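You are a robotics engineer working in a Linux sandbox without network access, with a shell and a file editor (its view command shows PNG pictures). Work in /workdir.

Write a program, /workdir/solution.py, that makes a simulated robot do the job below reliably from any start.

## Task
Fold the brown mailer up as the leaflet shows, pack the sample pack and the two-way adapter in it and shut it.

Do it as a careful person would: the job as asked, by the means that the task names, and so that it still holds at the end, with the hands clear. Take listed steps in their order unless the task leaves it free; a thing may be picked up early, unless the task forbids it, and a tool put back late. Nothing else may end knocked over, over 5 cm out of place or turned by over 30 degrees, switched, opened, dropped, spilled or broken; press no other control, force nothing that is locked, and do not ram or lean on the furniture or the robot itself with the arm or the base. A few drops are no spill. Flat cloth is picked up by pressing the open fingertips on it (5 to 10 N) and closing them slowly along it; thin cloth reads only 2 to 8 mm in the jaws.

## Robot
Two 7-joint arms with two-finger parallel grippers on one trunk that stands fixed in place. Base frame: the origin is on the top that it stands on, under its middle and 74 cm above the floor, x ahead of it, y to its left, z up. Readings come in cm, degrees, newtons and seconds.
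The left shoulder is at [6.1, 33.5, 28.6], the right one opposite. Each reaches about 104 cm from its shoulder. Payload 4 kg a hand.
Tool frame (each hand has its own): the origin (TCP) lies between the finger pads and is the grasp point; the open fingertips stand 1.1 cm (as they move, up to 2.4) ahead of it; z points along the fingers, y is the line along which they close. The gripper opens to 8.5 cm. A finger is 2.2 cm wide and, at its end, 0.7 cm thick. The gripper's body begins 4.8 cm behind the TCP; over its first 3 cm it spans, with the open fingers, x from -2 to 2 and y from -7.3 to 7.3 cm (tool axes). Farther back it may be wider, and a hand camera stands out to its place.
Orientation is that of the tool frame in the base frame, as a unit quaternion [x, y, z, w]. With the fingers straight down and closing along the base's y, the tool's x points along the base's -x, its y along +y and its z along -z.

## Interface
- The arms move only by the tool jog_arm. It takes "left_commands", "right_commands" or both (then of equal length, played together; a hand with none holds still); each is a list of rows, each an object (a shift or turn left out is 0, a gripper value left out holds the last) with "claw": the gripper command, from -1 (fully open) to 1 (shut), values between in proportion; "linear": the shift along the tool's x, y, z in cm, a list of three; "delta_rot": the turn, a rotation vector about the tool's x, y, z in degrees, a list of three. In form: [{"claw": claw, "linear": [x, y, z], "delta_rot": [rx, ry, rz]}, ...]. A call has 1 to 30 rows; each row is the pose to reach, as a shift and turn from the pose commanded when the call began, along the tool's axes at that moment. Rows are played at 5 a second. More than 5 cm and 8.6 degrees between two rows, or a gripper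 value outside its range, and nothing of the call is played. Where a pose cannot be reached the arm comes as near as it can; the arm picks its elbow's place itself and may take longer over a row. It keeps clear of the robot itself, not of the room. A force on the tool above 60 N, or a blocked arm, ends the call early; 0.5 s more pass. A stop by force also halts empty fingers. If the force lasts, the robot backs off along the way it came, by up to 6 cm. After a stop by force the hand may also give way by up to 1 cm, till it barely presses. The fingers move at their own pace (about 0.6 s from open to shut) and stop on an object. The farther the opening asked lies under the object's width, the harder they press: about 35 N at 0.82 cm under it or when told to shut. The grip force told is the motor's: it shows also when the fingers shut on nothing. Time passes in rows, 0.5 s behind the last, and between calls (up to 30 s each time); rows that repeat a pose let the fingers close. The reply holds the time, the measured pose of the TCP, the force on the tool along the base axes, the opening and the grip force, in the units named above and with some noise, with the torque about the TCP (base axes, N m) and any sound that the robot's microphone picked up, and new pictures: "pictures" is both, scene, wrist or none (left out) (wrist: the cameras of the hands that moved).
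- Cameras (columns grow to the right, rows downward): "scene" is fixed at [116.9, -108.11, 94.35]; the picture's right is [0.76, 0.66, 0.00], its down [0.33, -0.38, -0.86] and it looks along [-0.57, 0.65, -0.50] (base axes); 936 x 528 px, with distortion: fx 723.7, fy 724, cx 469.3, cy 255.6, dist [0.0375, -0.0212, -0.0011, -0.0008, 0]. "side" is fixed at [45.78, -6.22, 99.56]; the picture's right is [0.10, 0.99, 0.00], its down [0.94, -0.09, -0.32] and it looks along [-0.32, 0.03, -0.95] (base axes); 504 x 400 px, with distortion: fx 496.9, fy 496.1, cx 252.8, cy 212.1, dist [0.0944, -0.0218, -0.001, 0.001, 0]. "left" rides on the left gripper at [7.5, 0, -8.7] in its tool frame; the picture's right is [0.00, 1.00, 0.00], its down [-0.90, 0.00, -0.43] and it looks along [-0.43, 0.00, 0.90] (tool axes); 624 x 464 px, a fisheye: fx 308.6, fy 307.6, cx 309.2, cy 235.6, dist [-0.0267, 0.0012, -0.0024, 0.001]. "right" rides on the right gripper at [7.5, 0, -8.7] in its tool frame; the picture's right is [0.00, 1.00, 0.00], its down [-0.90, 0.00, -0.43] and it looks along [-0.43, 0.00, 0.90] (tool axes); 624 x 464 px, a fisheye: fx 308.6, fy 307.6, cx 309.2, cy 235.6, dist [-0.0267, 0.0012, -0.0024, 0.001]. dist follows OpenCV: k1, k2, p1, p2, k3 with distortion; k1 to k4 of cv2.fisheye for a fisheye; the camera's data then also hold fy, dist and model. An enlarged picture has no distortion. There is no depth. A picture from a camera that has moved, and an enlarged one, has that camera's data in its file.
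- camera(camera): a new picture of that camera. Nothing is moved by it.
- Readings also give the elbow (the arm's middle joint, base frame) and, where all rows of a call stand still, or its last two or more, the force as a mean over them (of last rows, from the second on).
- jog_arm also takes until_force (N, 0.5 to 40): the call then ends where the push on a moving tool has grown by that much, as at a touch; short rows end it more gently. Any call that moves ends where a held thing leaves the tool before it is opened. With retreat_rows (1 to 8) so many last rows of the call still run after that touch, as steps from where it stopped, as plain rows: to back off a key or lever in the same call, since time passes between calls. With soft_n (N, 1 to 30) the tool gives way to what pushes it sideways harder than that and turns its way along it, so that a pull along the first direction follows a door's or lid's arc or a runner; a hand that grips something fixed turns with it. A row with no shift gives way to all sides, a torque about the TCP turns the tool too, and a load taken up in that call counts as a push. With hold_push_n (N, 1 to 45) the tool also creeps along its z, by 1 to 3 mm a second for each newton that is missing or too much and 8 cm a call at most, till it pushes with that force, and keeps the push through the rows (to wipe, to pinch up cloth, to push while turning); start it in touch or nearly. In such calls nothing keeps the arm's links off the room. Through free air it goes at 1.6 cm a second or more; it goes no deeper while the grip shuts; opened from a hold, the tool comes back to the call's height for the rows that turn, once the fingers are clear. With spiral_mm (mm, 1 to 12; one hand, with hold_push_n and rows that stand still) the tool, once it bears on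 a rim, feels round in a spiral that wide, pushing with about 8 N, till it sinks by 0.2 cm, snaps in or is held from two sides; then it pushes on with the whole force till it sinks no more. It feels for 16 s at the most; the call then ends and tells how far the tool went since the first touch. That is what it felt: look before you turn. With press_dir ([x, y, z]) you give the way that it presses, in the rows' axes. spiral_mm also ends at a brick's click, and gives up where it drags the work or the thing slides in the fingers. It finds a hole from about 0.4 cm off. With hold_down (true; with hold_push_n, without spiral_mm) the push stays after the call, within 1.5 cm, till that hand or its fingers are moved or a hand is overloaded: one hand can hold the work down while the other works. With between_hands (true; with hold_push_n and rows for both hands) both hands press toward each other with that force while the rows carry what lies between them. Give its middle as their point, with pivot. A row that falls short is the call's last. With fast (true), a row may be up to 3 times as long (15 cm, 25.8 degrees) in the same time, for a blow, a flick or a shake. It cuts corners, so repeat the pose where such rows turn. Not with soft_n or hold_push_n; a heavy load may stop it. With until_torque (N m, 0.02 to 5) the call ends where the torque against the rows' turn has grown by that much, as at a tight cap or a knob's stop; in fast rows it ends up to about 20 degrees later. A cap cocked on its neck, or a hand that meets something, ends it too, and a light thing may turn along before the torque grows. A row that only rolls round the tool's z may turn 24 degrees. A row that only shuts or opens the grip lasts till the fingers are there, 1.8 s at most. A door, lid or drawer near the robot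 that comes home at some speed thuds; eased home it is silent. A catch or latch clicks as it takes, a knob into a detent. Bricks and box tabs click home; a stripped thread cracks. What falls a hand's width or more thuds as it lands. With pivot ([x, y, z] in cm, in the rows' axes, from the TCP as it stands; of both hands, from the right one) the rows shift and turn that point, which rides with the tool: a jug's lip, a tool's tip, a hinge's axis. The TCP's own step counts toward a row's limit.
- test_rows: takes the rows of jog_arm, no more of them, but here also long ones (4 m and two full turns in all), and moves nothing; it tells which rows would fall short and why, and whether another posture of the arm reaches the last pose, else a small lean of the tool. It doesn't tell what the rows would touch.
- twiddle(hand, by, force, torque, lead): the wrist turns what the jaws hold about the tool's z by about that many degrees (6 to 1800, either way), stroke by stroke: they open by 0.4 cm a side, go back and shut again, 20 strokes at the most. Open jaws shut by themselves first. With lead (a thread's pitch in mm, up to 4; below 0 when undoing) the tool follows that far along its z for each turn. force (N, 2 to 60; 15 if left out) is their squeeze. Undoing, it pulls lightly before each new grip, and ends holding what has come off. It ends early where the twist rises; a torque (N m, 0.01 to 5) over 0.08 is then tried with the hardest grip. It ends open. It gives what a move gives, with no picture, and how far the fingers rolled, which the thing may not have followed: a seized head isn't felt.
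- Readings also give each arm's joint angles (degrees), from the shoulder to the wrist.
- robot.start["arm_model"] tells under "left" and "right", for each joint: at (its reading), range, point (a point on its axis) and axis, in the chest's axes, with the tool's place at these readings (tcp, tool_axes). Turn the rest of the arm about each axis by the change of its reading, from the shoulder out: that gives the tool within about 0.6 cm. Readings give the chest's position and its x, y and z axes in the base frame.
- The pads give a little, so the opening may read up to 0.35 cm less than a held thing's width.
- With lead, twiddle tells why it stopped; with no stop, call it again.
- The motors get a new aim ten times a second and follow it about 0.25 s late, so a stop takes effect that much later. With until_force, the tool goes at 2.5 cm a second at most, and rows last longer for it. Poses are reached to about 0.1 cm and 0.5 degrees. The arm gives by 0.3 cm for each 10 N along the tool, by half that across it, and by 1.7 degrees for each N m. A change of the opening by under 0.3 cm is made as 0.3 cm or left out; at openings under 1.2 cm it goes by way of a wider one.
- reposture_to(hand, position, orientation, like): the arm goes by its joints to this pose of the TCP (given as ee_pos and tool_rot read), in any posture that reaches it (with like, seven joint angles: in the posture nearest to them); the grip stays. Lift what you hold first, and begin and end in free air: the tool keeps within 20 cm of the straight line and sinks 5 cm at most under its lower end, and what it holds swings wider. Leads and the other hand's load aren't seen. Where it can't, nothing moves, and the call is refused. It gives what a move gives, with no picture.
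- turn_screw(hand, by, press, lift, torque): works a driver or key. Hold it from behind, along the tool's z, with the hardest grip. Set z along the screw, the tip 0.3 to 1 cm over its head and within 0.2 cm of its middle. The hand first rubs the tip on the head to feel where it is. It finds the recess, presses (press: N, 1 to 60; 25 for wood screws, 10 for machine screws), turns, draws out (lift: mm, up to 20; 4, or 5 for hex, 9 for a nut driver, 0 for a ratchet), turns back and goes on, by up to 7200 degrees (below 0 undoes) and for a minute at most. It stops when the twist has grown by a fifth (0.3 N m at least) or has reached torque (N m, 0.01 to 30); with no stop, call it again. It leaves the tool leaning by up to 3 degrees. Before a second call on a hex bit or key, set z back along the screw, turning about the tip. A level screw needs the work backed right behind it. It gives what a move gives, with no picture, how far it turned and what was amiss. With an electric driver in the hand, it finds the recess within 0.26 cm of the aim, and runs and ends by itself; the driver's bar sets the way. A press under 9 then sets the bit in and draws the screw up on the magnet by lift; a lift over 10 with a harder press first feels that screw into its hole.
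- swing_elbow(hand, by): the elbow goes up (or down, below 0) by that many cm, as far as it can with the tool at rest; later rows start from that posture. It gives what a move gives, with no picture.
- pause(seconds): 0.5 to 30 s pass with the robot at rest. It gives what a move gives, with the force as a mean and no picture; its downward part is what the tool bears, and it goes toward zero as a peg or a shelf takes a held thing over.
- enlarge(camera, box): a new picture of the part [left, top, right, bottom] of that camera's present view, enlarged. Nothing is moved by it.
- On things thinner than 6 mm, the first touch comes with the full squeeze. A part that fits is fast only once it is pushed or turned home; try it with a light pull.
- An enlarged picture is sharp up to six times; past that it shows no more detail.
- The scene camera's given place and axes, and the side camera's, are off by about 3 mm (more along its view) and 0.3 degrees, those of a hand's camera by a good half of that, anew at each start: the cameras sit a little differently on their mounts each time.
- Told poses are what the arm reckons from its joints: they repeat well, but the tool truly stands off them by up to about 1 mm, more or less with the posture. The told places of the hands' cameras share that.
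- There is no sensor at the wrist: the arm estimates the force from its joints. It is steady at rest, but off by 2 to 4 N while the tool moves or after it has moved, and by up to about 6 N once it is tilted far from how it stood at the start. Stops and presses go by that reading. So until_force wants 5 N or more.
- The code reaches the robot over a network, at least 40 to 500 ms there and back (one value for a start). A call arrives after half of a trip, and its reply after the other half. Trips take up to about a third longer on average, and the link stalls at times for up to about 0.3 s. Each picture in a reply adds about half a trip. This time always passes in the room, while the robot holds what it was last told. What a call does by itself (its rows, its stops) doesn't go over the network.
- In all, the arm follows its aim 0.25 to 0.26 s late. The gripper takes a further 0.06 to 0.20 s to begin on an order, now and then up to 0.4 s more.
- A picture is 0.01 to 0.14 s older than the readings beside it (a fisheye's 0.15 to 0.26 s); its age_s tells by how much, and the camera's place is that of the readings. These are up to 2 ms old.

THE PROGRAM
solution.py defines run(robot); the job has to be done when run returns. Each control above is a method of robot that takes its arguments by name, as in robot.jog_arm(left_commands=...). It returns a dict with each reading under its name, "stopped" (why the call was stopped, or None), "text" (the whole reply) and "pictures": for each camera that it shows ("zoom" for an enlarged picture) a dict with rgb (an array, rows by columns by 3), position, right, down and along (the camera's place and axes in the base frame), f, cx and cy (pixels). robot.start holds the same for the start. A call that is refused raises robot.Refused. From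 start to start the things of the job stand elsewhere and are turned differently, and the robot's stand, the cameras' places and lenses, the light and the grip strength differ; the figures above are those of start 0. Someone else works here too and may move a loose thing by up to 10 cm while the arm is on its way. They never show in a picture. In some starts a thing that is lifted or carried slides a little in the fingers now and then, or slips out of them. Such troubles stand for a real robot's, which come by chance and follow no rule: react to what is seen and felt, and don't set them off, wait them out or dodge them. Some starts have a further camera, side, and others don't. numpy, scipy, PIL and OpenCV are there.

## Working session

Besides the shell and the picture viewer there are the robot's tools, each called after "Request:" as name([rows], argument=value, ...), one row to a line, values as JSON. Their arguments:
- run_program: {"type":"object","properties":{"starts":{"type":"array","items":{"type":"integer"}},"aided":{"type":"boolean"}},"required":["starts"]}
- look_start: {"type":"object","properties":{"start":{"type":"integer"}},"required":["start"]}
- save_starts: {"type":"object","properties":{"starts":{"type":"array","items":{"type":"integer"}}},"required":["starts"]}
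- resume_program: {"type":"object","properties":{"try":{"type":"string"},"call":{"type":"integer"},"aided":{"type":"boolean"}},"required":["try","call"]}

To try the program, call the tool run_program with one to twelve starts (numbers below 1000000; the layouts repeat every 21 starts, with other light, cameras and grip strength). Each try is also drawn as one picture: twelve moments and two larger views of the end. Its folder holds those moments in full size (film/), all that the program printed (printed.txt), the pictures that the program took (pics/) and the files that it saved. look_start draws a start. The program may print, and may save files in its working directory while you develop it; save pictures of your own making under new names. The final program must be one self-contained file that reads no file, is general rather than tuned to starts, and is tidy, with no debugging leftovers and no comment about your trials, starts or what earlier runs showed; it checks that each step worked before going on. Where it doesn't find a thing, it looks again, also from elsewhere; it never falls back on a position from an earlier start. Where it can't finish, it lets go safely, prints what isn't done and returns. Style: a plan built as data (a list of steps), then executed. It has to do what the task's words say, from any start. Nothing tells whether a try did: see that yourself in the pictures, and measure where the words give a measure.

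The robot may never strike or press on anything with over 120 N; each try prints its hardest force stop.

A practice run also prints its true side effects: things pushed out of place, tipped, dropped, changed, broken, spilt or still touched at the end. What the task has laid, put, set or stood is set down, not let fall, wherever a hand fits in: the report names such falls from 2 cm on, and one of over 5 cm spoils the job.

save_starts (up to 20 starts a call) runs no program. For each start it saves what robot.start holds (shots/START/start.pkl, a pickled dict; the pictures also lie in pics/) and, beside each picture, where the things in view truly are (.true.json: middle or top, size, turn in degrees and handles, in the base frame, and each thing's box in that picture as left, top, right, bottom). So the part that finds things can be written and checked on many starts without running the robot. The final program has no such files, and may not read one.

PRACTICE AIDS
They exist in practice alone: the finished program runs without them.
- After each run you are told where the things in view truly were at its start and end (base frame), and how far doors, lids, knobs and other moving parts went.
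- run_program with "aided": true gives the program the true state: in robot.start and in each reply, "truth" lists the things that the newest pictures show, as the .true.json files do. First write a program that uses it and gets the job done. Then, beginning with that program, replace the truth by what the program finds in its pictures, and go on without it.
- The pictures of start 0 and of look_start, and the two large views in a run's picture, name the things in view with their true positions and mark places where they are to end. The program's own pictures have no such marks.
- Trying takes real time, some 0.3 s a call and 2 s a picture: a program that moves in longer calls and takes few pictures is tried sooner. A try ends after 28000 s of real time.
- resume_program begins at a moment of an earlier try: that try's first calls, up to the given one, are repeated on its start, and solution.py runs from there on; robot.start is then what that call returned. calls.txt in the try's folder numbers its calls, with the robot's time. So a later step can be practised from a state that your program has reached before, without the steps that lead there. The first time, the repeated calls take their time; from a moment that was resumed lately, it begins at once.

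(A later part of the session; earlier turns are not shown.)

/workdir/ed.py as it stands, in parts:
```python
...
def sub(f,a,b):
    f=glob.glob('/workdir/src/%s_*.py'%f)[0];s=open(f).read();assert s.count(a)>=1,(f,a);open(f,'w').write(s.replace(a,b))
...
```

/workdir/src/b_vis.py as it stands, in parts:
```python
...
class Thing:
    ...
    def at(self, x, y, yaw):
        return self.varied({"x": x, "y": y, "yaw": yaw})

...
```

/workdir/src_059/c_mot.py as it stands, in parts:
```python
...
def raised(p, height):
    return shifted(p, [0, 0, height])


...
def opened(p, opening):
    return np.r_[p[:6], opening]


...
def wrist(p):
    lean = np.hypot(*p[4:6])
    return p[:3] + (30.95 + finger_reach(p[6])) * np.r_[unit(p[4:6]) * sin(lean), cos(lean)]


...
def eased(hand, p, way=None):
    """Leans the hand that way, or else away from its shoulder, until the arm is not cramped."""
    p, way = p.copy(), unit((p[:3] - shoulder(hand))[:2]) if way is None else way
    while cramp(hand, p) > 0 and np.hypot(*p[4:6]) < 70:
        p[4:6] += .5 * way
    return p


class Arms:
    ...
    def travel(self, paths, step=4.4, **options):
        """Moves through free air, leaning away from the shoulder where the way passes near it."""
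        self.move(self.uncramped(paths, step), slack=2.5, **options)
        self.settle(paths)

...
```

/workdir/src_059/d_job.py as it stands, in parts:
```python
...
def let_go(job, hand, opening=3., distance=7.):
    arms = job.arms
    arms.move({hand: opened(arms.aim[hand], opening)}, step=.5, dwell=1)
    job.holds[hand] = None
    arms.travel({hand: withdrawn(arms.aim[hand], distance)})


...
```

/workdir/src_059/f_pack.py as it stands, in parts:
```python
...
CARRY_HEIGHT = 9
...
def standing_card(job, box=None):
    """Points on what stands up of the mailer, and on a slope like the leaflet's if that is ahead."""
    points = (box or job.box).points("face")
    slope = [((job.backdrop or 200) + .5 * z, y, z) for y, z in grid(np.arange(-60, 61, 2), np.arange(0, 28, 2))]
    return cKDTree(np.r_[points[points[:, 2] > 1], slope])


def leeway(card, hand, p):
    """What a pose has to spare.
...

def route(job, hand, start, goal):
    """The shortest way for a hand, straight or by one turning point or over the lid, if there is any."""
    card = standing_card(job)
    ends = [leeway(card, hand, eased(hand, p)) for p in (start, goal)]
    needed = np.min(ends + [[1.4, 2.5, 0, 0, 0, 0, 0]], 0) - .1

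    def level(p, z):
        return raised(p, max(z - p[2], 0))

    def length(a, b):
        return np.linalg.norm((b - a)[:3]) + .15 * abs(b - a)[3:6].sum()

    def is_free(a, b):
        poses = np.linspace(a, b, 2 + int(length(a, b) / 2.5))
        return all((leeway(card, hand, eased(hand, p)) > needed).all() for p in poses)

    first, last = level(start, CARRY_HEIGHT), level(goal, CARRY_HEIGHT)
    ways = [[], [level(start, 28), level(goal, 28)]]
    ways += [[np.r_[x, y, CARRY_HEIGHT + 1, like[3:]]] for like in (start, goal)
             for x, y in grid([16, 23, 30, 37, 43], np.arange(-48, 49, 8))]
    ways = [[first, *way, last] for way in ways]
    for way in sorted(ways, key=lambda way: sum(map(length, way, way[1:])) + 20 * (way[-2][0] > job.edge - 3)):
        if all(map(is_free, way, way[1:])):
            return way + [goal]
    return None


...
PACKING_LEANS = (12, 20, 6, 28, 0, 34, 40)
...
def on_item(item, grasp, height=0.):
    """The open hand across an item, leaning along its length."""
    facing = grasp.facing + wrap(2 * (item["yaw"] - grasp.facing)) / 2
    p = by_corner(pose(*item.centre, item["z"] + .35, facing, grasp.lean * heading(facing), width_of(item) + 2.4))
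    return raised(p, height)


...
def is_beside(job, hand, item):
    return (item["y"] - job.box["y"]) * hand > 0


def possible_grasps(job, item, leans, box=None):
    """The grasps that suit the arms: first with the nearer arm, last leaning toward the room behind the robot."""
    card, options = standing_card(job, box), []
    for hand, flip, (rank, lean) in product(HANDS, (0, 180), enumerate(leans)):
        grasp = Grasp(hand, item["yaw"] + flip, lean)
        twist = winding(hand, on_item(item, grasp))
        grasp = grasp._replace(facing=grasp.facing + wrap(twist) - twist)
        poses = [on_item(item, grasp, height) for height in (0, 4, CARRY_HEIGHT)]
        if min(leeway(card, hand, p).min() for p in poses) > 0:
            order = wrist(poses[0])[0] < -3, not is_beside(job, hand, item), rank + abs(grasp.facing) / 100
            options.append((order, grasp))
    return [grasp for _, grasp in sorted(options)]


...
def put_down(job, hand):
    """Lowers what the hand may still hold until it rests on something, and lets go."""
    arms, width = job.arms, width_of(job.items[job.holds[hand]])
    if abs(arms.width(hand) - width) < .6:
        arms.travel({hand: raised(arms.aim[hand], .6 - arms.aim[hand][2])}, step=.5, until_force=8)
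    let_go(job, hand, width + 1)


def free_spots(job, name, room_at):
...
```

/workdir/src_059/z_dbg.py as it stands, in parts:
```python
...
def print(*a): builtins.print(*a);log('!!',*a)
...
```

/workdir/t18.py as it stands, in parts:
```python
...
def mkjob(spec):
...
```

```bash
cd /workdir && sed -n 1,330p src/e_fold.py
```

```text
# ---------------------------------------------------------------- folding the walls and ears

# The side walls roll in only if the front and back walls lean neither inward nor far outward.
NEARLY_UPRIGHT = 88.5


class Flap:
    """Fingertip poses against a flap that lies `length` long in the direction `outward` from its hinge."""

    def __init__(self, box, hand, hinge, outward, length, twist=0.):
        self.box, self.hand, self.length, self.twist = box, hand, length, twist
        self.hinge, self.outward = np.array(hinge), np.array(outward)
        self.half_tip = abs(self.outward @ turn([0, 0, twist])[:2, :2]) @ [.75, 1.1]

    def twisted(self, twist):
        return Flap(self.box, self.hand, self.hinge, self.outward, self.length, twist)

    def push(self, force):
        """How hard a fingertip that feels this force pushes toward the hinge."""
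        return (force @ turn([0, 0, self.box["yaw"]]))[:2] @ (self.outward * [self.hand, 1])

    def beside(self, distance, z):
        spot = self.hinge + self.outward * (distance + self.half_tip)
        return within_reach(self.box, self.hand, *spot, z, self.twist)

    def on_edge(self, angle, radius):
        return self.beside(radius * cos(angle), radius * sin(angle) - .05)

    def on_face(self, angle):
        if angle < 90:
            return self.beside((self.length - .25 * cos(angle)) * cos(angle) + .15 * sin(angle),
                               max(self.length * sin(angle) - 1.15, .1))
        radius = self.length - 1.3
        return self.beside(radius * cos(angle) + .15 * sin(angle), .15 + radius * sin(angle) - .15 * cos(angle))


def catch_edge(job, flap, force):
    """Presses a fingertip against a flat flap's edge. Returns how far from the hinge it aims, unless it rides up."""
    arms, hand, length = job.arms, flap.hand, flap.length
    arms.move({hand: [flap.beside(length + .8, 1), flap.beside(length + .8, -.2)]}, step=.5, dwell=2)
    ground = arms.measured(hand)[2] - arms.aim[hand][2]
    for radius in length - np.arange(.25, 1.2, .15):
        arms.move({hand: flap.beside(radius, -.2)}, step=.5, dwell=1)
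        if arms.measured(hand)[2] - arms.aim[hand][2] > ground + .12:
            break
        if flap.push(arms.force(hand)) > force:
            return radius
    arms.move({hand: flap.beside(radius, 1)})
    return None


def lift_flap(job, flap, force, twists):
    """Lifts a flat flap by its edge, with the first twist of the fingertip that bites."""
    arms, hand, length = job.arms, flap.hand, flap.length
    arms.travel({hand: [flap.twisted(twists[0]).beside(length + .8, z) for z in (10, 1)]})
    for flap in map(flap.twisted, twists):
        radius = catch_edge(job, flap, force)
        if radius:
            break
    require(radius, "the fingertip does not catch the flap's edge")
    arms.move({hand: [flap.on_edge(a, radius) for a in (1, 2, 4, 6, 9, 12, 15, 18, 21, 24, 28, 32, 36, 40, 45, 50)]})
    arms.travel({hand: [flap.on_edge(38, radius), flap.on_edge(26, radius),
                        flap.beside(length + .8, length * sin(24)), flap.beside(length + .8, .6)]})


def crease_flap(job, flap, peak):
    """Pushes a lifted flap far over, so that it springs back to about upright."""
    arms, hand = job.arms, flap.hand
    angles = (18, 26, 34, 42, 50, 60, 70, 80, 90, 100, 110, 120, 128, 135, 142, peak)
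    arms.move({hand: [flap.on_face(a) for a in angles]})
    arms.wait(4)
    arms.travel({hand: [flap.on_face(a) for a in (135, 120, 105, 90, 75)] + [raised(flap.on_face(65), 5)]})
    clear(job, hand)


def front_flap(box, hand, x):
    return Flap(box, hand, (x, -5.9), (0, -1), WALL)


def front_grip(job):
    """The hand and the place along the front wall where a fingertip can get at its edge, if any."""
    options = []
    for hand in HANDS:
        for x in (3.5, 4.5, 5.5, 6.5):
            table_left = job.edge - at(job.box, hand, x, -12.2, 0)[0]
            if not -1.5 < table_left < 1.4:
                strain = cramp(hand, at(job.box, hand, x, -1, 2)) + cramp(-hand, at(job.box, -hand, 5, 2, 0)) * 1.5
                options.append((strain + 5 * x + 10 * (table_left < 2), hand, x))
    return min(options)[1:] if options else None


def push_blank_back(job):
    """Slides the flat blank away from the table's edge by the edges of its side flaps."""
    def both(y, z):
        return {h: within_reach(job.box, h, 18, y, z) for h in HANDS}
    job.arms.travel(both(-8.5, 8))
    job.arms.travel(both(-8.5, 1))
    job.arms.move(both(-8.5, -.1), step=.5)
    job.arms.move(both(-3.2, -.1), step=.6)
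    job.arms.move(both(-4.5, 1))
    clear(job, *HANDS)


def raise_front(job):
    job.look()
    if not job.folds.get("front") and not front_grip(job):
        push_blank_back(job)
        job.look()
    hand, x = front_grip(job) or (LEFT, 3.5)
    hold_floor(job, -hand, 8.5 - x, 2, 10)
    if job.folds.get("front", 0) < 15:
        lift_flap(job, front_flap(job.box, hand, x), 11, (0, 5, -5))
    for peak in (159, 163):
        flap = front_flap(job.box, hand, x)
        if job.arms.aim[hand][2] > 5:
            job.arms.travel({hand: [flap.beside(WALL + 1, 10), flap.beside(WALL + 1, .6)]})
        crease_flap(job, flap, peak)
        angle = job.angle("front", (88, 100, 75, 60, 45, 30, 15, 0))
        if not 15 < angle < 85.5:
            break
    require(angle > 80, "the front wall does not stand")
    clear(job, -hand)


BLANK_BLOCKS = ((22.8, -6.1, 6.1), (14.4, -7, 12), (13.6, 12, 21.5), (10.5, 12, 22.6), (7.8, 12, 29.35))
FINGER_BLOCKS = ((29.5, -1, 3.5), (17.5, 7, 10.5))


def room_around(points, places, blocks=BLANK_BLOCKS):
    """For each place (x, y, yaw) of the blank with its front wall up, how far the points stay from it.

    Each block is half a width in the mailer's x, and a range of its y.
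    """
    offsets = points[None, :, :2] - places[:, None, :2]
    c, s = cos(places[:, 2:]), sin(places[:, 2:])
    x, y = abs(offsets[..., 0] * c + offsets[..., 1] * s), offsets[..., 1] * c - offsets[..., 0] * s
    return np.min([np.hypot(np.maximum(x - half, 0), np.maximum(np.maximum(near - y, y - far), 0))
                   for half, near, far in blocks], axis=(0, 2))


def work_route(job, names):
    """Where to fold the rest and the way there past these items, as places (x, y, yaw).

    The lid has to come out from under the robot's mast, the floor has to stay on the table.
    """
    start = job.box.place
    farthest = min(job.edge - 2, 35)
    goals = np.array([(x, y, yaw) for x in farthest - np.arange(4) for y in np.arange(-18, 19)
                      for yaw in np.arange(66, 115, 3)], float)
    bases = np.array([(0, 0), shoulder(LEFT)[:2], shoulder(RIGHT)[:2]])
    room = room_around(bases, goals)
    cost = 50 * np.maximum(5 - room, 0) + 8 * np.maximum(5.5 - room, 0)
    cost += 5 * np.maximum(goals[:, 0] + 5 * abs(cos(goals[:, 2])) + 1.5 - job.edge, 0)
    cost += .1 * abs(goals[:, 1]) + .005 * (goals[:, 2] - 90) ** 2 + .3 * (farthest - goals[:, 0])
    outlines = [job.items[name].points("rim")[::5] for name in names]
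    for outline in outlines:
        cost += 4 * np.maximum(1.2 - room_around(outline, goals, FINGER_BLOCKS), 0)
    for hand in HANDS:
        ear = goals[:, :2] + hand * 14 * heading(goals[:, 2]).T + 9 * heading(goals[:, 2] + 90).T
        cost += .15 * np.maximum(26 - np.linalg.norm(ear - shoulder(hand)[:2], axis=1), 0) ** 2
    goals, cost = goals[np.argsort(cost)[:400]], np.sort(cost)[:400]
    rearmost = min(job.box.points("rim")[:, 0].min(), 0)
    best = None
    for ahead in ((.5, .5, .5), (.2, .9, .5), (.25, .5, .9), (.3, .9, .9), (.7, .3, .3), (.7, .8, .2), (.7, .2, .8)):
        vias = start + (goals - start) * ahead
        track = np.concatenate([np.linspace(start + 0 * vias, vias, 6)[1:], np.linspace(vias, goals, 6)[1:]])
        behind = (track[..., 0] - 29.35 * sin(track[..., 2]) - 6.5 * abs(cos(track[..., 2]))).min(0)
        total = cost + 3 * np.maximum(rearmost - behind, 0) + .02 * np.ptp(ahead)
        for outline in outlines:
            total += 4 * np.maximum(1.5 - room_around(outline, track.reshape(-1, 3)).reshape(10, -1).min(0), 0)
        i = total.argmin()
        if best is None or total[i] < best[0]:
            best = total[i], [start, vias[i], goals[i]]
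    return best[1]


def rolling_place(job, place):
    """Where the side walls are rolled in, if the ears are folded at this place."""
    return np.array(place if abs(place[1]) < 4.5 else (min(job.edge - 2.5, 35), 0, 90))


def room_for_work(job, points, route):
    """How far the points stay from the blank on its route and from the fingers that work round it."""
    places = np.array(route + [rolling_place(job, route[-1])])
    track = np.linspace(places[:-1], places[1:], 6).reshape(-1, 3)
    return min(room_around(points, track).min(), room_around(points, places[-2:], FINGER_BLOCKS).min())


def carry_blank(job):
    """Slides the blank by its front wall to where both hands can work on it."""
    job.look()
    places = [job.box.at(*place) for place in work_route(job, job.found)]
    lean = 90 - job.box["front"]

    def grip(box, hand, facing, height=3., opening=0.):
        return at(box, hand, 5, -5.9 - height * sin(lean), .15 + height * cos(lean), facing, 0, -lean, opening)

    def strain(option):
        poses = [grip(box, *option) for box in places]
        twist = max(abs(winding(option[0], p)) for p in poses)
        return max(cramp(option[0], p) for p in poses) + 3 * max(twist - 150, 0)

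    hand, facing = min([(h, f) for h in HANDS for f in (90, -90)], key=lambda o: strain(o) + 8 * (o[1] < 0))
    job.arms.travel({-hand: shifted(hover(job, -hand), [0, -hand * 8, 4])})
    job.arms.travel({hand: grip(job.box, hand, facing, 11, 4)})
    require(np.linalg.norm(job.look().centre - places[0].centre) < 1, "the mailer has moved")
    job.arms.travel({hand: grip(job.box, hand, facing, 3, 4)})
    pinch(job, hand, grip(job.box, hand, facing), .3, "front wall")
    job.arms.move({hand: [grip(box, hand, facing) for box in places[1:]]}, step=1.5, holding=True)
    check_pinch(job, hand, .3)
    let_go(job, hand)
    job.box = places[-1]
    clear(job, *HANDS)
    box = job.look()
    require(np.linalg.norm(box.centre - places[-1].centre) < .8 and abs(box["yaw"] - places[-1]["yaw"]) < 2.5,
            "the mailer is not at its work place")
    job.lead = LEFT if box["y"] < -4 else RIGHT


def turn_front_ear(job, hand):
    """Pushes a front ear far round, so that it springs back to about square."""
    arms, box = job.arms, job.box

    def on_ear(angle, z=2.1):
        facing = np.clip(angle, 0, 90)
        off = .15 + .75 * abs(sin(angle - facing)) + 1.1 * abs(cos(angle - facing))
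        return within_reach(box, hand, 9 + 3.7 * cos(angle) + off * sin(angle),
                            -6.2 + 3.7 * sin(angle) - off * cos(angle), z, facing)

    arms.travel({hand: [within_reach(box, hand, 12.2, -11.5, z) for z in (12, 2.1)]})
    arms.move({hand: [on_ear(a) for a in (-26, -13, 0, 13, 26, 39, 52, 65, 78, 91, 104, 117, 130, 138, 146)]})
    arms.wait(4)
    arms.travel({hand: [on_ear(a) for a in (125, 105, 85, 70)] + [on_ear(70, 10)]})
    clear(job, hand)
    require(job.angle(("front ear", hand), (86, 60, 40, 20, 0, -20)) > 50, "the front ear is not folded in")


def fold_front_ear(job, hand):
    hold_floor(job, -hand)
    turn_front_ear(job, hand)


def stand_back_ear(job, hand, side):
    """This hand stands up the back ear of that side of the mailer, which lies on the hand's own side."""
    flap = Flap(head_on(job.box), hand, (9, 8.6 * hand * side), (1, 0), 5.4)
    lift_flap(job, flap, 8.5, (-6, 4, -15, -30))
    crease_flap(job, flap, 149)
    require(job.angle(("back ear", side), (86, 60, 40, 20, 0)) > 65, "the back ear does not stand")


def fold_back_ear(job, hand):
    if job.folds.get(("back ear", hand), 0) <= 65:
        hold_floor(job, -hand)
        stand_back_ear(job, hand, hand)


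def raise_handle(job, hand):
    """Stands a back ear up as a handle, if the blank has to be turned round."""
    if job.backdrop:
        hold_floor(job, -hand, 5.5, -16)
        stand_back_ear(job, hand, -hand)
        clear(job, -hand)


def turn_round(job, hand):
    """Turns a blank by its handle until the lid points to the robot. The handle passes on the far side."""
    if not job.backdrop or abs(job.look()["yaw"] - 90) < 15:
        return
    arms, box = job.arms, job.box
    sweep = -hand * (hand * (box["yaw"] - 90) % 360)
    hub, end = np.array([job.backdrop - 27.5, -2 * hand]), box.at(job.backdrop - 18.5, -4 * hand, box["yaw"] + sweep)
    places = [box] + [box.at(*(hub - 5 * heading(yaw + 90)), yaw)
                      for yaw in box["yaw"] + sweep * np.linspace(0, 1, 13)[1:-2]] + [end]
    grips = np.array([at(place, -hand, 9.15, 8.6, 2.4) for place in places])
    grips[:, 3] -= 180 * round(np.mean([winding(hand, p) for p in grips]) / 180)
    arms.travel({-hand: pose(32, -36 * hand, 20, -70 * hand, opening=8.5)})
    arms.travel({hand: opened(raised(grips[0], 9), 4)})
    require(np.linalg.norm(job.look().centre - box.centre) < 1, "the mailer has moved")
    arms.travel({hand: opened(grips[0], 4)})
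    pinch(job, hand, grips[0], .3, "handle")
    try:
        arms.move({hand: list(grips)}, step=1.5, holding=True)
    finally:
        job.box = places[abs(grips[:, 3] - arms.aim[hand][3]).argmin()]
        job.box = job.box.varied({"yaw": wrap(job.box["yaw"] - 90) + 90})
    let_go(job, hand)
    clear(job, *HANDS)
    require(abs(job.look()["yaw"] - 90) < 15, "the mailer has not turned with the hand")


def true_front(job, hand):
    """Sets the front wall just short of upright, where the side walls roll in past its ears."""
    if job.holds[-hand] != "back ear":
        hold_floor(job, -hand)
    for extra in (0, 2, 6, None):
        angle = job.angle("front", (86,))
        if 85.5 < angle < 90.5 or extra is None:
            break
        flap = front_flap(job.box, hand, 5)
        if angle < 88:
            start, end = flap.beside(3.5, 4.5), flap.on_face(88 + extra)
        else:
            start, end = flap.beside(-4.5, 4.5), flap.beside(-2.35 + WALL * cos(88 - extra), 4.5)
        job.arms.travel({hand: [raised(start, 7), start]})
        job.arms.move({hand: end}, step=.6, dwell=2)
        job.arms.travel({hand: start})
        clear(job, hand)
    require(83.5 < angle < 92.5, "the front wall does not stay upright")


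def on_back_ear(box, hand, angle, slant, opening=0., away=0.):
    """The pinch on a back ear when the back wall is raised by `angle`."""
    p = at(box, hand, 9.05, 5.9 + 3.6 * cos(angle) - 3.1 * sin(angle), .15 + 3.6 * sin(angle) + 3.1 * cos(angle),
           0, 0, 90 - angle - slant, opening)
    return withdrawn(p, away - 1.6)


def take_back_ear(job, hand, start, end, slant):
    """Pinches a back ear so that the arm can swing the back wall from `start` to `end`."""
    arms, box = job.arms, job.box
    angles = np.linspace(start, end, 8)
    while slant + end < 155 and max(cramp(hand, on_back_ear(box, hand, a, slant)) for a in angles) > 0:
        slant += 2
    above = on_back_ear(box, hand, start, slant, 3.5, 8)
    arms.travel({hand: [raised(above, 2), above]})
    arms.move({hand: on_back_ear(box, hand, start, slant, 3.5)})
    pinch(job, hand, on_back_ear(box, hand, start, slant), .3, "back ear")
```

```bash
cd /workdir && sed -n 330,600p src/e_fold.py
```

```text
def swing_back_wall(job, hand, goal, tolerance):
    """Turns the hand that holds a back ear about the back wall's hinge until the wall stands at the goal."""
    arms = job.arms
    job.folds["back"] = job.box["back"]
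    for _ in range(3):
        way = goal - job.folds["back"]
        if abs(way) < tolerance:
            break
        hinge, axis = at(job.box, hand, 0, 5.9, .15)[:3], np.r_[heading(job.box["yaw"]), 0]
        angles = np.linspace(0, way, 2 + int(abs(way) / 6))[1:]
        arms.move({hand: [swung(arms.aim[hand], hinge, angle * axis) for angle in angles]})
        check_pinch(job, hand, .3)
        job.angle("back", (goal, goal - 10, goal - 25, goal - 45))
    require(abs(job.folds["back"] - goal) < 6, "the back wall does not follow the hand")


def raise_back(job, hand):
    """Raises the back wall hand over hand. The other hand is left holding it upright."""
    job.folds.setdefault("back", 0)
    if not job.holds[hand] and job.holds[-hand] != "back ear":
        hold_floor(job, -hand)
        angle = job.angle("back", (job.folds["back"], 0, 10, 20, 30, 40, 50))
        take_back_ear(job, hand, angle, 52, 75)
        swing_back_wall(job, hand, 52, 2.5)
    if job.holds[-hand] != "back ear":
        clear(job, -hand)
        angle = job.angle("back", (job.folds["back"], 10, 20, 30, 40, 50, 60, 70))
        take_back_ear(job, -hand, angle, 91, 38 + max(51 - angle, 0))
    if job.holds[hand] == "back ear":
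        let_go(job, hand, 3, 8)
    if not job.holds[hand]:
        press_floor(job, hand, 3, 0, 8, 25)
    swing_back_wall(job, -hand, NEARLY_UPRIGHT, 1.3)
    clear(job, hand)
    job.folds["lid"] = 0


def is_at(box, x, y, yaw):
    return np.linalg.norm(box.centre - (x, y)) < 1.5 and abs(box["yaw"] - yaw) < 4


def slide_held(job, x, y, yaw):
    """Slides the mailer to a place with the hands that hold it."""
    box, arms = job.box, job.arms
    shift, twist = np.array([x - box["x"], y - box["y"], 0]), np.array([0, 0, yaw - box["yaw"]])
    paths, widths = {}, {hand: arms.width(hand) for hand in HANDS if job.holds[hand]}
    for hand in HANDS:
        if hand in widths:
            poses = [shifted(swung(arms.aim[hand], np.r_[box.centre, 0], share * twist), share * shift)
                     for share in np.linspace(0, 1, 5)]
            paths[hand] = [raised(p, .2) for p in poses] + poses[-1:]
        elif shift[1] * hand > 0:
            arms.travel({hand: shifted(hover(job, hand), shift * [0, 1, 0])})
    arms.move(paths, step=1.5, holding=True)
    job.box = box.at(x, y, yaw)
    for hand, width in widths.items():
        check_pinch(job, hand, width)


def centre_box(job, hand):
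    """Slides the mailer by both back ears to where the side walls are rolled in. This hand then lets go."""
    box = job.look()
    place = rolling_place(job, box.place)
    if not is_at(box, *place):
        for h in HANDS:
            if not job.holds[h]:
                take_back_ear(job, h, box["back"], box["back"], 38)
        slide_held(job, *place)
        require(is_at(job.look(), *place), "the mailer is not where it was slid")
    if job.holds[hand]:
        let_go(job, hand, 2.5)
        clear(job, hand)


# ---------------------------------------------------------------- rolling the side walls

DRAW_RADIUS = 4.2
SIDE_STATES = {"shut": (90, 90, 90), "flat": (0, 0, 0), "creased": (52, 45, 65), "lifted": (22, 0, 0),
               "raised": (50, 2, 2), "bent": (50, 40, 5)}


def astride(box, hand, x, z, opening=0., lean=0., y=1.5):
    """A pose at a side wall, by the inner fingertip's inner corner (x, z), leaning outward by `lean`."""
    half = opening / 2 + .75
    p = within_reach(box, hand, x + half * cos(lean), y, z - half * sin(lean), lean_y=-12, opening=opening)
    p[4:6] += hand * lean * heading(box["yaw"])
    return p


def on_wall(box, hand, x, z, opening=0.):
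    return within_reach(box, hand, x, 0, z, lean_y=-12, opening=opening)


def reach_beside(job, hand):
    """Brings a fingertip down to the table beside a side flap. An item that it meets there is pushed aside."""
    arms, goal = job.arms, astride(job.box, hand, 24, 1.3, lean=45)
    arms.travel({hand: [astride(job.box, hand, 25, 12, lean=45), raised(goal, 3)]})
    if not arms.move({hand: goal}, step=.5, until_force=12) and arms.aim[hand][2] > goal[2] + .6:
        clear(job, hand)
        views, here = job.eyes.views(), [job.box.place] * 2
        for name in list(job.found):
            item = job.sight(name, views, job.items[name].centre)
            if item and is_beside(job, hand, item) and room_for_work(job, item.points("rim"), here) < .8:
                push_out(job, name, lambda spot: room_for_work(job, spot[None], here) + 3)
        raise Failed("something lies beside the side flap")


def raise_side(job, hand, flat):
    """Pushes a side flap upright. A flat one is tipped up by the holding hand, so that a fingertip gets under it."""
    arms, box = job.arms, job.box

    def under(angle, radius, lean):
        return astride(box, hand, 9.33 + radius * cos(angle), .15 + radius * sin(angle), lean=lean)

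    reach_beside(job, hand)
    if flat:
        level, pivot = arms.aim[-hand], at(box, -hand, 9.33, 0, 0)[:3]
        tipped = [swung(level, pivot, hand * angle * np.r_[front_of(box), 0]) for angle in (2, 4, 6.5)]
        try:
            arms.move({-hand: tipped}, dwell=1)
            arms.move({hand: astride(box, hand, 20.9, 1.3, lean=45)}, step=1)
            arms.move({-hand: tipped[1::-1] + [level], hand: [under(a, 11.6, 45) for a in (8, 11, 14)]})
        except Failed:
            arms.move({-hand: level}, step=.5)
            raise
        arms.press(-hand, 12)
    path = ((14, 11.6, 45), (24, 11.6, 45), (35, 11.5, 45), (45, 11.2, 45), (55, 10.7, 42), (65, 10.2, 36),
            (75, 9.8, 30), (83, 9.5, 25), (89, 9.3, 20))
    arms.move({hand: [under(*k) for k in path]}, step=1.2)


def bend_over(job, hand):
    """Bends the flap over the upright outer wall and spreads the fingers across it."""
    def over(angle, distance, lean, opening=0.):
        return astride(job.box, hand, 9.33 + distance * cos(angle), 6.45 + distance * sin(angle), opening, lean)

    path = (100, 3, 15), (115, 2.8, 12), (130, 3, 9), (145, 3.8, 6), (158, 4.8, 3), (168, DRAW_RADIUS + 1.45, 0)
    job.arms.move({hand: [over(*k) for k in path]}, step=.6)
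    job.arms.move({hand: over(168, DRAW_RADIUS + 1.45, 0, DRAW_RADIUS + 1.8)}, step=.5, dwell=1)


def gather_side(job, hand):
    """Pushes a creased side wall that stands half open upright, with the fingers spread across it."""
    def by_outer_finger(x, z, opening, lean):
        return astride(job.box, hand, x - (opening + .75) * cos(lean), z + (opening + .75) * sin(lean), opening, lean)

    job.arms.travel({hand: [by_outer_finger(19, 12, 8, 45), by_outer_finger(15, 3, 8, 45)]})
    path = (9.6, 3, 8, 45), (9.6, 3.6, 7, 32), (9.6, 4.3, 6, 18), (9.7, 4.8, 5.6, 6)
    job.arms.move({hand: [by_outer_finger(*k) for k in path]}, step=.8)


def squeezing(box, hand, x, z, opening, lean=0.):
    half = opening / 2 + .75
    return astride(box, hand, x - half * cos(lean), z + half * sin(lean), opening, lean)


def squeeze_side(job, hand, first):
    """Draws the inner wall down from the angle `first` and squeezes it against the ears."""
    arms, box = job.arms, job.box

    def drawing(angle, outer, lean):
        x = 8.67 - DRAW_RADIUS * cos(angle) - .15 * sin(angle)
        z = 6.33 - DRAW_RADIUS * sin(angle) + .15 * cos(angle)
        return astride(box, hand, x - .75 * cos(lean), z + .75 * sin(lean), outer - x - 3.7 * sin(lean), lean)

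    job.holds[hand] = "side flap"
    for part in (((2, 10.5, 0), (13, 10.4, 0)), ((24, 10.2, 0), (36, 9.9, -4)), ((46, 9.7, -8), (56, 9.6, -10)),
                 ((63, 9.55, -10),)):
        if part[0][0] >= first:
            arms.move({hand: [drawing(*k) for k in part]}, step=.5)
    for x, opening, lean in ((8.75, 1.9, -8), (8.85, 1.3, -6), (8.95, .7, -3), (9, 0, 0), (8.95, 0, 3), (9, 0, 0)):
        arms.move({hand: squeezing(box, hand, x, 2.85, opening, lean)}, step=.5, dwell=1)
    check_pinch(job, hand, 1)


def seat_tabs(job, hand):
    """Drags the pinched inner wall down into the floor's slots, then presses on the ridge till the tabs click."""
    arms, box = job.arms, job.box
    pinched, top, clicks = arms.aim[hand], arms.measured(hand)[2], arms.clicks
    for depth in (1, 1.3, 1.6, 1.9, 2.2):
        arms.move({hand: raised(pinched, -depth)}, step=.4, dwell=1)
        if top - arms.measured(hand)[2] > .35:
            break
    slack = raised(pinched, arms.measured(hand)[2] - pinched[2] - .2)
    arms.move({hand: slack}, step=.5)
    for opening in (1.3, 2.6):
        arms.move({hand: opened(slack, opening)}, step=.5, dwell=1)
    job.holds[hand] = None
    arms.travel({hand: [on_wall(box, hand, 9, 8, 2.6), on_wall(box, hand, 8.35, 8)]})
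    arms.move({hand: on_wall(box, hand, 8.35, 7)}, dwell=2)
    arms.press(hand, 25, rows=6)
    height = 7 + arms.aim[hand][2] - on_wall(box, hand, 8.35, 7)[2]
    arms.rise(hand, 1.5)
    clear(job, hand)
    return arms.clicks > clicks or 6 < height < 6.45


def side_state(job, hand):
    """Looks how far a side has been folded."""
    keys = [(part, hand) for part in ("outer", "ridge", "inner")]
    choices = [dict(zip(keys, angles)) for angles in SIDE_STATES.values()]
    job.views = job.eyes.views()
    box = likeliest(job.box.varied(job.folds), job.views, choices, keys)
    job.folds.update({key: box[key] for key in keys})
    job.look()
    return list(SIDE_STATES)[choices.index({key: box[key] for key in keys})]


def roll_side(job, hand):
    """Folds a side wall up and over the ears and presses its tabs into the floor's slots."""
    require(job.holds[-hand], "the mailer is not held")
    state = side_state(job, hand)
    if state != "shut" and job.holds[-hand] == "back ear":
        swing_back_wall(job, -hand, NEARLY_UPRIGHT, 1.8)
        if not 84 < job.box["front"] < 92:
            true_front(job, hand)
    if state == "shut":
        pinch_wall(job, hand, "side flap")
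    elif state == "creased":
        gather_side(job, hand)
        squeeze_side(job, hand, 24)
    else:
        if job.angle(("front ear", hand), (86, 75, 60, 40)) < 78:
            turn_front_ear(job, hand)
        raise_side(job, hand, state == "flat")
        bend_over(job, hand)
        squeeze_side(job, hand, 0)
    seated = seat_tabs(job, hand)
    require(side_state(job, hand) == "shut", "the side wall has sprung open")
    require(seated, "the tabs are not in their slots")
    job.folds.update({"front": 89, "back": 89})


def pinch_wall(job, hand, what):
    arms, box = job.arms, job.box
    arms.travel({hand: [on_wall(box, hand, 8.9, 12, 3), on_wall(box, hand, 8.9, 8.5, 3)]})
    arms.move({hand: on_wall(box, hand, 8.9, 2.8, 3)})
    pinch(job, hand, on_wall(box, hand, 9, 2.8), 1, what)


def take_wall(job, hand):
    """This hand takes the mailer by its finished side wall and the other lets go."""
    if not job.holds[hand]:
        job.look()
        pinch_wall(job, hand, "side wall")
    if job.holds[-hand]:
        let_go(job, -hand)
        clear(job, -hand)


def packing_place(job):
    return min(job.edge - 6.5, 30), 0, 90


def set_box_back(job, hand):
    """Slides the box wholly onto the table."""
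    take_wall(job, hand)
    job.arms.rise(hand, .3)
    job.look()
    slide_held(job, *packing_place(job))
    let_go(job, hand)
    clear(job, *HANDS)
    require(is_at(job.look(), *packing_place(job)), "the box is not where it was slid")
```

```bash
cd /workdir && cat ed.py t18.py && cat build.py && cat src/z_dbg.py
```

```text
import glob
def sub(f,a,b):
    f=glob.glob('/workdir/src/%s_*.py'%f)[0];s=open(f).read();assert s.count(a)>=1,(f,a);open(f,'w').write(s.replace(a,b))
def fn(f,name,new):
    import re
    f=glob.glob('/workdir/src/%s_*.py'%f)[0];s=open(f).read()
    m=re.search(r'^( *)def %s\(.*?(?=^\n+\1(?:def |class |@|[A-Z_]+[ ,])|^\n+(?:def |class |# ---|[A-Z])|^\n*\Z)'%name,s,re.S|re.M);assert m,name
    open(f,'w').write(s[:m.start()]+new.strip('\n')+'\n'+s[m.end():])
import sys,glob,pickle,numpy as np,types
exec(''.join(open(f).read() for f in sorted(glob.glob('/workdir/src/[a-y]_*.py'))))
def mkjob(spec):
    r,st=spec.split(':');n=r.split('.');d=glob.glob('/workdir/runs/%03d_start%s'%(int(n[0]),n[1]))[0]
    s=pickle.load(open(d+'/state%02d.pkl'%int(st),'rb'))
    job=Job.__new__(Job);job.box=Thing("mailer", mailer_parts(), is_card);job.box.state=s['box']
    job.items={"sample pack": Thing("sample pack", {"body": Part(rectangle(-4.5, 4.5, -2.5, 2.5), ITEM_TOP)}, is_blue),
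            "adapter": Thing("adapter", {"body": Part(rectangle(-2.7, 2.7, -2, 2), ITEM_TOP)}, is_white)}
    for k,v in s['items'].items(): job.items[k].state=v
    for k in('edge','table_end','backdrop','lead','found','folds','holds'): setattr(job,k,s[k])
    return job
if __name__=='__main__':
    for spec in sys.argv[1:]:
        job=mkjob(spec)
        print(spec,'E',job.edge,{k:v.centre.round(1) for k,v in job.items.items()})
        for names in (job.found,set()):
            for e in (0,.7,-.7):
                job.edge+=e;print('  ',len(names),'%.1f'%job.edge,np.round(work_route(job,names),1).tolist());job.edge-=e
"""build.py final | build.py [last] | build.py RUN FIRST [LAST]"""
import os,sys,glob,pickle,numpy as np
a=sys.argv[1:];src=''.join(open(f).read() for f in sorted(glob.glob('src/[a-y]_*.py')))
if a!=['final']:
    res,first,last=None,0,None
    if len(a)==1: last=int(a[0])
    if len(a)>=2:
        n=a[0].split('.');run=glob.glob('runs/%03d_start%s'%(int(n[0]),n[1] if n[1:] else '*'))[0];first=int(a[1]);last=int(a[2]) if len(a)>2 else None
        res=pickle.load(open(run+'/state%02d.pkl'%first,'rb'));print('resume',run[5:],'call',res['n'])
        def pl(v): return {k:pl(x) for k,x in v.items()} if isinstance(v,dict) else v.tolist() if isinstance(v,(np.ndarray,np.generic)) else v
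        res=pl(res)
        if int(n[0])<=44: first+=4
        if int(n[0])<=52: first+=2
    src=src.replace('def run(robot)','def run_final(robot)')+open('src/z_dbg.py').read()+f'\nRESUME={res!r}\nNOSIDE={not os.environ.get("SIDE")}\nFIRST,LAST={first},{last}\n'
open('solution.py','w').write(src);compile(src,'solution.py','exec')

# ======== DEV WRAPPER
import pickle, sys, builtins, time
_L=open('log.txt','w');_T={};_S={'n':0,'look':0,'shown':{},'low':99,'job':None}
def log(*a): _L.write(' '.join(map(str,a))+'\n');_L.flush()
def print(*a): builtins.print(*a);log('!!',*a)
_K={'front':'front wall','back':'back wall','lid':'lid','tuck':'tuck flap','outer':'outer wall','ridge':'wall top','inner':'inner wall','wing':'lid wing','front ear':'front ear','back ear':'back ear'}
def _tn(k): return _K[k] if isinstance(k,str) else ('right ' if k[1]>0 else 'left ')+_K[k[0]]
def _sn(k): return {'front':'fw','back':'bw','lid':'lid','tuck':'tk'}[k] if isinstance(k,str) else {'outer':'O','ridge':'T','inner':'I','wing':'W','front ear':'fe','back ear':'be'}[k[0]]+('L' if k[1]>0 else 'R')
def _who():
    f=sys._getframe(2);n=[]
    while f and f.f_code.co_name!='carry_out':
        if f.f_code.co_name not in('move','travel','call','<listcomp>','views','_look','<lambda>','act'): n.append(f.f_code.co_name)
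        f=f.f_back
    return '<'.join(n[:2])
def _changes():
    out=[]
    for k in _S['job'].box.parts:
        t=_T.get(_tn(k)) if k!='floor' else None
        if t and abs(t['now']-_S['shown'].get(k,0))>1.5: _S['shown'][k]=t['now'];out.append(f"{_sn(k)}={t['now']:.0f}")
    for n in ('brown mailer','sample pack','two-way adapter'):
        if n in _T:
            t=_T[n];v=np.r_[t['centre'],t['yaw']/8,t['tilt']/8]
            if np.abs(v-_S['shown'].get(n,0)).max()>.15: _S['shown'][n]=v;out.append(f"{n[0]}@{t['centre']} {t['yaw']:.0f}/{t['tilt']}".replace(', ',','))
    for n in _T:
        if 'hinge' not in _T[n] and 'now' not in _T[n] and n in('leaflet','masking tape','marker pen'):
            v=np.r_[_T[n]['centre']];o=_S['shown'].setdefault(n,v)
            if np.abs(v-o).max()>.35: _S['shown'][n]=v;out.append(f"MOVED {n}{v}")
    return ' '.join(out)
class _Spy:
    def __init__(s,r): s._r=r;s.start=r.start;s.Refused=r.Refused;s.note(r.start)
    def note(s,r):
        for t in r.get('truth') or []: _T[t['name'].replace('brown mailer ','')]=t
    def __getattr__(s,name):
        def call(**kw):
            _S['n']+=1;r=getattr(s._r,name)(**kw);s.note(r);_S['t']=r.get('clock',_S.get('t',0))
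            if name=='test_rows' and 'fall short' in r['text']: log('. test',r['text'][:4],re.search(r'\(row.*?;.*?;',r['text']+'(row;;')[0][:90])
            if name=='jog_arm':
                ex=[l[:230] for l in r['text'].split('\n') if not l.startswith(('clock','left_','right_','chest','stops so far')) and 'joints allow' not in l]
                f=lambda v:','.join('%.0f'%x for x in v)
                F=[f"{n[0].upper()}F({f(r[n+'_contact_force'])})w{r[n+'_width']:.1f}" for n in('left','right') if n+'_commands' in kw and np.linalg.norm(r[n+'_contact_force'])>5.5 and 'hold_push_n' not in kw]
                low=[f"{n}elbow({f(r[n+'_elbow'])})" for n in('left','right') if n+'_commands' in kw and r[n+'_elbow'][2]<33]
                ch=_changes()
                if ex or F or ch or low: log('*' if [e for e in ex if 'left the tool' not in e and 'click' not in e] or low or 'MOVED' in ch else '.',f"#{_S['n']} t{r['clock']:.0f}",_who(),*F,*low,ch,*[e if 'left the tool' not in e else 'LEFT' for e in ex])
            return r
        return call
def _err(job):
    t=_T.get('brown mailer');b=job.box
    if not t: return 'at %.1f,%.1f,%.1f '%(b['x'],b['y'],b['yaw'])+' '.join(f"{_sn(k)}={b[k]:.0f}" for k in job.folds)
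    e=b.centre-t['centre'][:2]
    return 'err %.2f,%.2f,%.1f '%(*e,wrap(b['yaw']-t['yaw']))+' '.join(f"{_sn(k)}{b[k]-_T[_tn(k)]['now']:+.0f}" for k in job.folds if _tn(k) in _T and abs(b[k]-_T[_tn(k)]['now'])>2.5)
def _dump(job,tag):
    _S['look']+=1
    pickle.dump(dict(tag=tag,views=[(v.name,{**v.picture,'rgb':cv2.imencode('.png',v.picture['rgb'])[1]},v.balls) for v in job.views],mounts=job.eyes.mounts,gains=job.eyes.gains,box=job.box.state,folds=dict(job.folds),truth=dict(_T),items={k:v.state for k,v in job.items.items()}),open('look%03d.pkl'%_S['look'],'wb'))
_look0=Job.look
def _look(job):
    try: return _look0(job)
    finally: _dump(job,_who());log('L',f"{_S['look']} #{_S['n']}",_who(),'s%.2f'%support(job.box,job.views),_err(job))
Job.look=_look
_angle0=Job.angle
def _angle(job,key,ch):
    a=_angle0(job,key,ch);log('A',_sn(key),'%.1f'%a,'true',_T.get(_tn(key),{}).get('now'));return a
Job.angle=_angle
_sight0=Job.sight
def _sight(job,name,views,near=None,**k):
    it=_sight0(job,name,views,near,**k);t=_T.get({'adapter':'two-way adapter'}.get(name,name));keep=job.views;job.views=views;_dump(job,'sight '+name);job.views=keep
    log('I',_S['look'],name,it and '%.1f,%.1f,%.0f s%.2f'%(it['x'],it['y'],it['yaw'],support(it,views)),'true',t and (t['centre'],t['yaw']));return it
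Job.sight=_sight
_cg0=choose_grasp
def choose_grasp(job,item,leans,dest):
    t=time.time();c=_cg0(job,item,leans,dest);log('G',item.name,c and (c[0].hand,round(c[0].facing),c[0].lean,c[1][:4].round().tolist()),'%.0fs'%(time.time()-t));return c
def _state(job): return dict(box=job.box.state,folds=dict(job.folds),holds=dict(job.holds),edge=job.edge,table_end=job.table_end,backdrop=job.backdrop,lead=job.lead,mounts=job.eyes.mounts,gains=job.eyes.gains,cameras=job.eyes.cameras,found=set(job.found),items={k:v.state for k,v in job.items.items()},aim={h:job.arms.aim[h].tolist() for h in HANDS},n=_S['n'])
_co0=carry_out
def carry_out(job,step):
    log('==',PLAN.index(step),step.what,[np.round(job.arms.reading[n+'_joint angles'][:3]).astype(int).tolist() for n in('left','right')],f"#{_S['n']} t{_S.get('t',0):.0f}");pickle.dump(_state(job),open('state%02d.pkl'%PLAN.index(step),'wb'))
    ok=_co0(job,step)
    if step is PLAN[0]: job.views=job.overview;_dump(job,'survey')
    if step is PLAN[0]: log('E %.1f'%(job.edge or 0),_err(job))
    return ok
def run(robot):
    job=_S['job']=Job(_Spy(robot))
    if NOSIDE: job.eyes.cameras=job.eyes.cameras[:3]
    if RESUME:
        s=RESUME;job.box.state=s['box'];job.folds=s['folds'];job.holds=s['holds'];job.edge=s['edge'];job.table_end=s.get('table_end',s['edge']);job.backdrop=s.get('backdrop');job.lead=s['lead'];job.eyes.mounts={k:np.array(v) for k,v in s['mounts'].items()};job.found=s['found'];job.eyes.gains.update({k:np.array(v) for k,v in s.get('gains',{}).items()});_S['n']=s['n']
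        for k,v in s['items'].items(): job.items[k].state=v
        job.arms.aim={h:np.array(v) for h,v in s['aim'].items()}
    for step in PLAN[FIRST:LAST]:
        if not carry_out(job,step) and step.needed: log('FAILED',step.what);break
    else: log('DONE',f"t{_S.get('t',0):.0f}")
    log('END',_changes())
```

```bash
cd /workdir && cat > e1.py <<'EOF'
from ed import *
sub('f','''def route(job, hand, start, goal):
    """The shortest way for a hand, straight or by one turning point or over the lid, if there is any."""
    card = standing_card(job)
    ends = [leeway(card, hand, eased(hand, p)) for p in (start, goal)]
    needed = np.min(ends + [[1.4, 2.5, 0, 0, 0, 0, 0]], 0) - .1

    def level(p, z):
        return raised(p, max(z - p[2], 0))
''','''def route(job, hand, start, goal):
    """The shortest way for a hand, straight or by one turning point or over the lid, if there is any."""
    card = standing_card(job)

    def level(p, z):
        return raised(p, max(z - p[2], 0))
''')
sub('f','''    def is_free(a, b):
        poses = np.linspace(a, b, 2 + int(length(a, b) / 2.5))
        return all((leeway(card, hand, eased(hand, p)) > needed).all() for p in poses)

    first, last = level(start, CARRY_HEIGHT), level(goal, CARRY_HEIGHT)
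''','''    def is_free(a, b, needed):
        poses = np.linspace(a, b, 2 + int(length(a, b) / 2.5))
        return all((leeway(card, hand, eased(hand, p)) > needed).all() for p in poses)

    first, last = level(start, CARRY_HEIGHT), level(goal, CARRY_HEIGHT)
''')
sub('f','''    for way in sorted(ways, key=lambda way: sum(map(length, way, way[1:])) + 20 * (way[-2][0] > job.edge - 3)):
        if all(map(is_free, way, way[1:])):
            return way + [goal]
    return None
''','''    ways.sort(key=lambda way: sum(map(length, way, way[1:])) + 20 * (way[-2][0] > job.edge - 3))
    ends = [leeway(card, hand, eased(hand, p)) for p in (start, goal)]
    for margins, way in product(([1.4, 2.5, 0, 0, 0, 0, 0], [0, 1, 0, 0, 0, 0, 0]), ways):
        needed = np.min(ends + [margins], 0) - .1
        if all(is_free(a, b, needed) for a, b in zip(way, way[1:])):
            return way + [goal]
    return None
''')
sub('f','''        arms.travel({hand: raised(arms.aim[hand], .6 - arms.aim[hand][2])}, step=.5, until_force=8)
    let_go(job, hand, width + 1)
''','''        arms.travel({hand: raised(arms.aim[hand], .6 - arms.aim[hand][2])}, step=.5, until_force=8)
    let_go(job, hand, width + 1, 0)
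    arms.travel({hand: raised(arms.aim[hand], 7)}, step=2)
''')
sub('f','''        if min(leeway(card, hand, p).min() for p in poses) > 0:
            order = wrist(poses[0])[0] < -3, not is_beside(job, hand, item), rank + abs(grasp.facing) / 100
''','''        spare = np.min([leeway(card, hand, p) for p in poses], 0)
        if spare.min() > 0:
            rank += abs(grasp.facing) / 100 + 4 * max(1.5 - spare[0], 0)
            order = wrist(poses[0])[0] < -3, not is_beside(job, hand, item), rank
''')
EOF
PYTHONPATH=. python3 e1.py && cat > t22.py <<'EOF'
from t18 import *
import time
job=mkjob(sys.argv[1]);name=sys.argv[2]
item=job.items[name];card=standing_card(job)
print(item.state)
for g in possible_grasps(job,item,PACKING_LEANS):
    print(g,[leeway(card,g.hand,on_item(item,g,h)).round(1).tolist() for h in (0,9)])
    goal=at(job.box,g.hand,3,.3,10,0,0,-np.clip(g.lean,12,28),4.1)
    t=time.time();r=route(job,g.hand,opened(on_item(item,g,2),4.1),goal);print('  ',r and np.round(r).tolist(),'%.1fs'%(time.time()-t))
EOF
python3 t22.py 63.1074:20 "sample pack"
```

```text
{'x': np.float64(23.681463860599454), 'y': np.float64(-30.055663317704514), 'z': 0, 'yaw': np.float64(92.12781587168372), 'pitch': 0}
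Grasp(hand=-1, facing=np.float64(92.12781587168371), lean=34) [[1.3, 8.1, 2.7, 29.2, 1.8, 86.3, 121.0], [1.3, 8.1, 11.7, 32.4, 3.0, 69.5, 121.0]]
   [[24.0, -30.0, 9.0, 92.0, -1.0, 34.0, 4.0], [30.0, -24.0, 10.0, -1.0, 28.0, -0.0, 4.0], [30.0, -3.0, 10.0, -1.0, 28.0, -0.0, 4.0], [30.0, -3.0, 10.0, -1.0, 28.0, -0.0, 4.0]] 0.1s
Grasp(hand=-1, facing=np.float64(-87.87218412831629), lean=40) [[15.7, 7.0, 1.4, 29.2, 0.6, 84.6, 118.3], [13.1, 7.1, 10.4, 32.4, 1.2, 69.5, 118.3]]
   [[24.0, -30.0, 9.0, -88.0, 1.0, -40.0, 4.0], [30.0, -16.0, 10.0, -88.0, 1.0, -40.0, 4.0], [30.0, -3.0, 10.0, -1.0, 28.0, -0.0, 4.0], [30.0, -3.0, 10.0, -1.0, 28.0, -0.0, 4.0]] 0.1s
Grasp(hand=1, facing=np.float64(-87.87218412831629), lean=6) [[11.6, 6.9, 7.6, 29.1, 3.1, 42.4, 149.1], [12.4, 6.9, 16.6, 32.2, 2.0, 31.9, 149.1]]
   [[24.0, -30.0, 9.0, -88.0, 0.0, -6.0, 4.0], [30.0, -16.0, 10.0, -88.0, 0.0, -6.0, 4.0], [30.0, 3.0, 10.0, -1.0, 12.0, -0.0, 4.0], [30.0, 3.0, 10.0, -1.0, 12.0, -0.0, 4.0]] 0.1s
Grasp(hand=1, facing=np.float64(-87.87218412831629), lean=0) [[10.3, 7.0, 8.4, 29.0, 6.4, 55.6, 148.5], [12.0, 7.0, 17.4, 32.2, 5.2, 45.4, 148.5]]
   [[24.0, -30.0, 9.0, -88.0, 0.0, -0.0, 4.0], [30.0, -16.0, 10.0, -88.0, 0.0, -0.0, 4.0], [30.0, 3.0, 10.0, -1.0, 12.0, -0.0, 4.0], [30.0, 3.0, 10.0, -1.0, 12.0, -0.0, 4.0]] 0.1s
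Grasp(hand=1, facing=np.float64(92.12781587168371), lean=34) [[1.3, 8.1, 2.7, 29.2, 22.7, 107.3, 0.6], [1.3, 8.1, 11.7, 32.4, 23.3, 104.7, 0.6]]
   [[24.0, -30.0, 9.0, 92.0, -1.0, 34.0, 4.0], [30.0, -24.0, 10.0, -1.0, 28.0, -0.0, 4.0], [30.0, 3.0, 10.0, -1.0, 28.0, -0.0, 4.0], [30.0, 3.0, 10.0, -1.0, 28.0, -0.0, 4.0]] 0.1s
```

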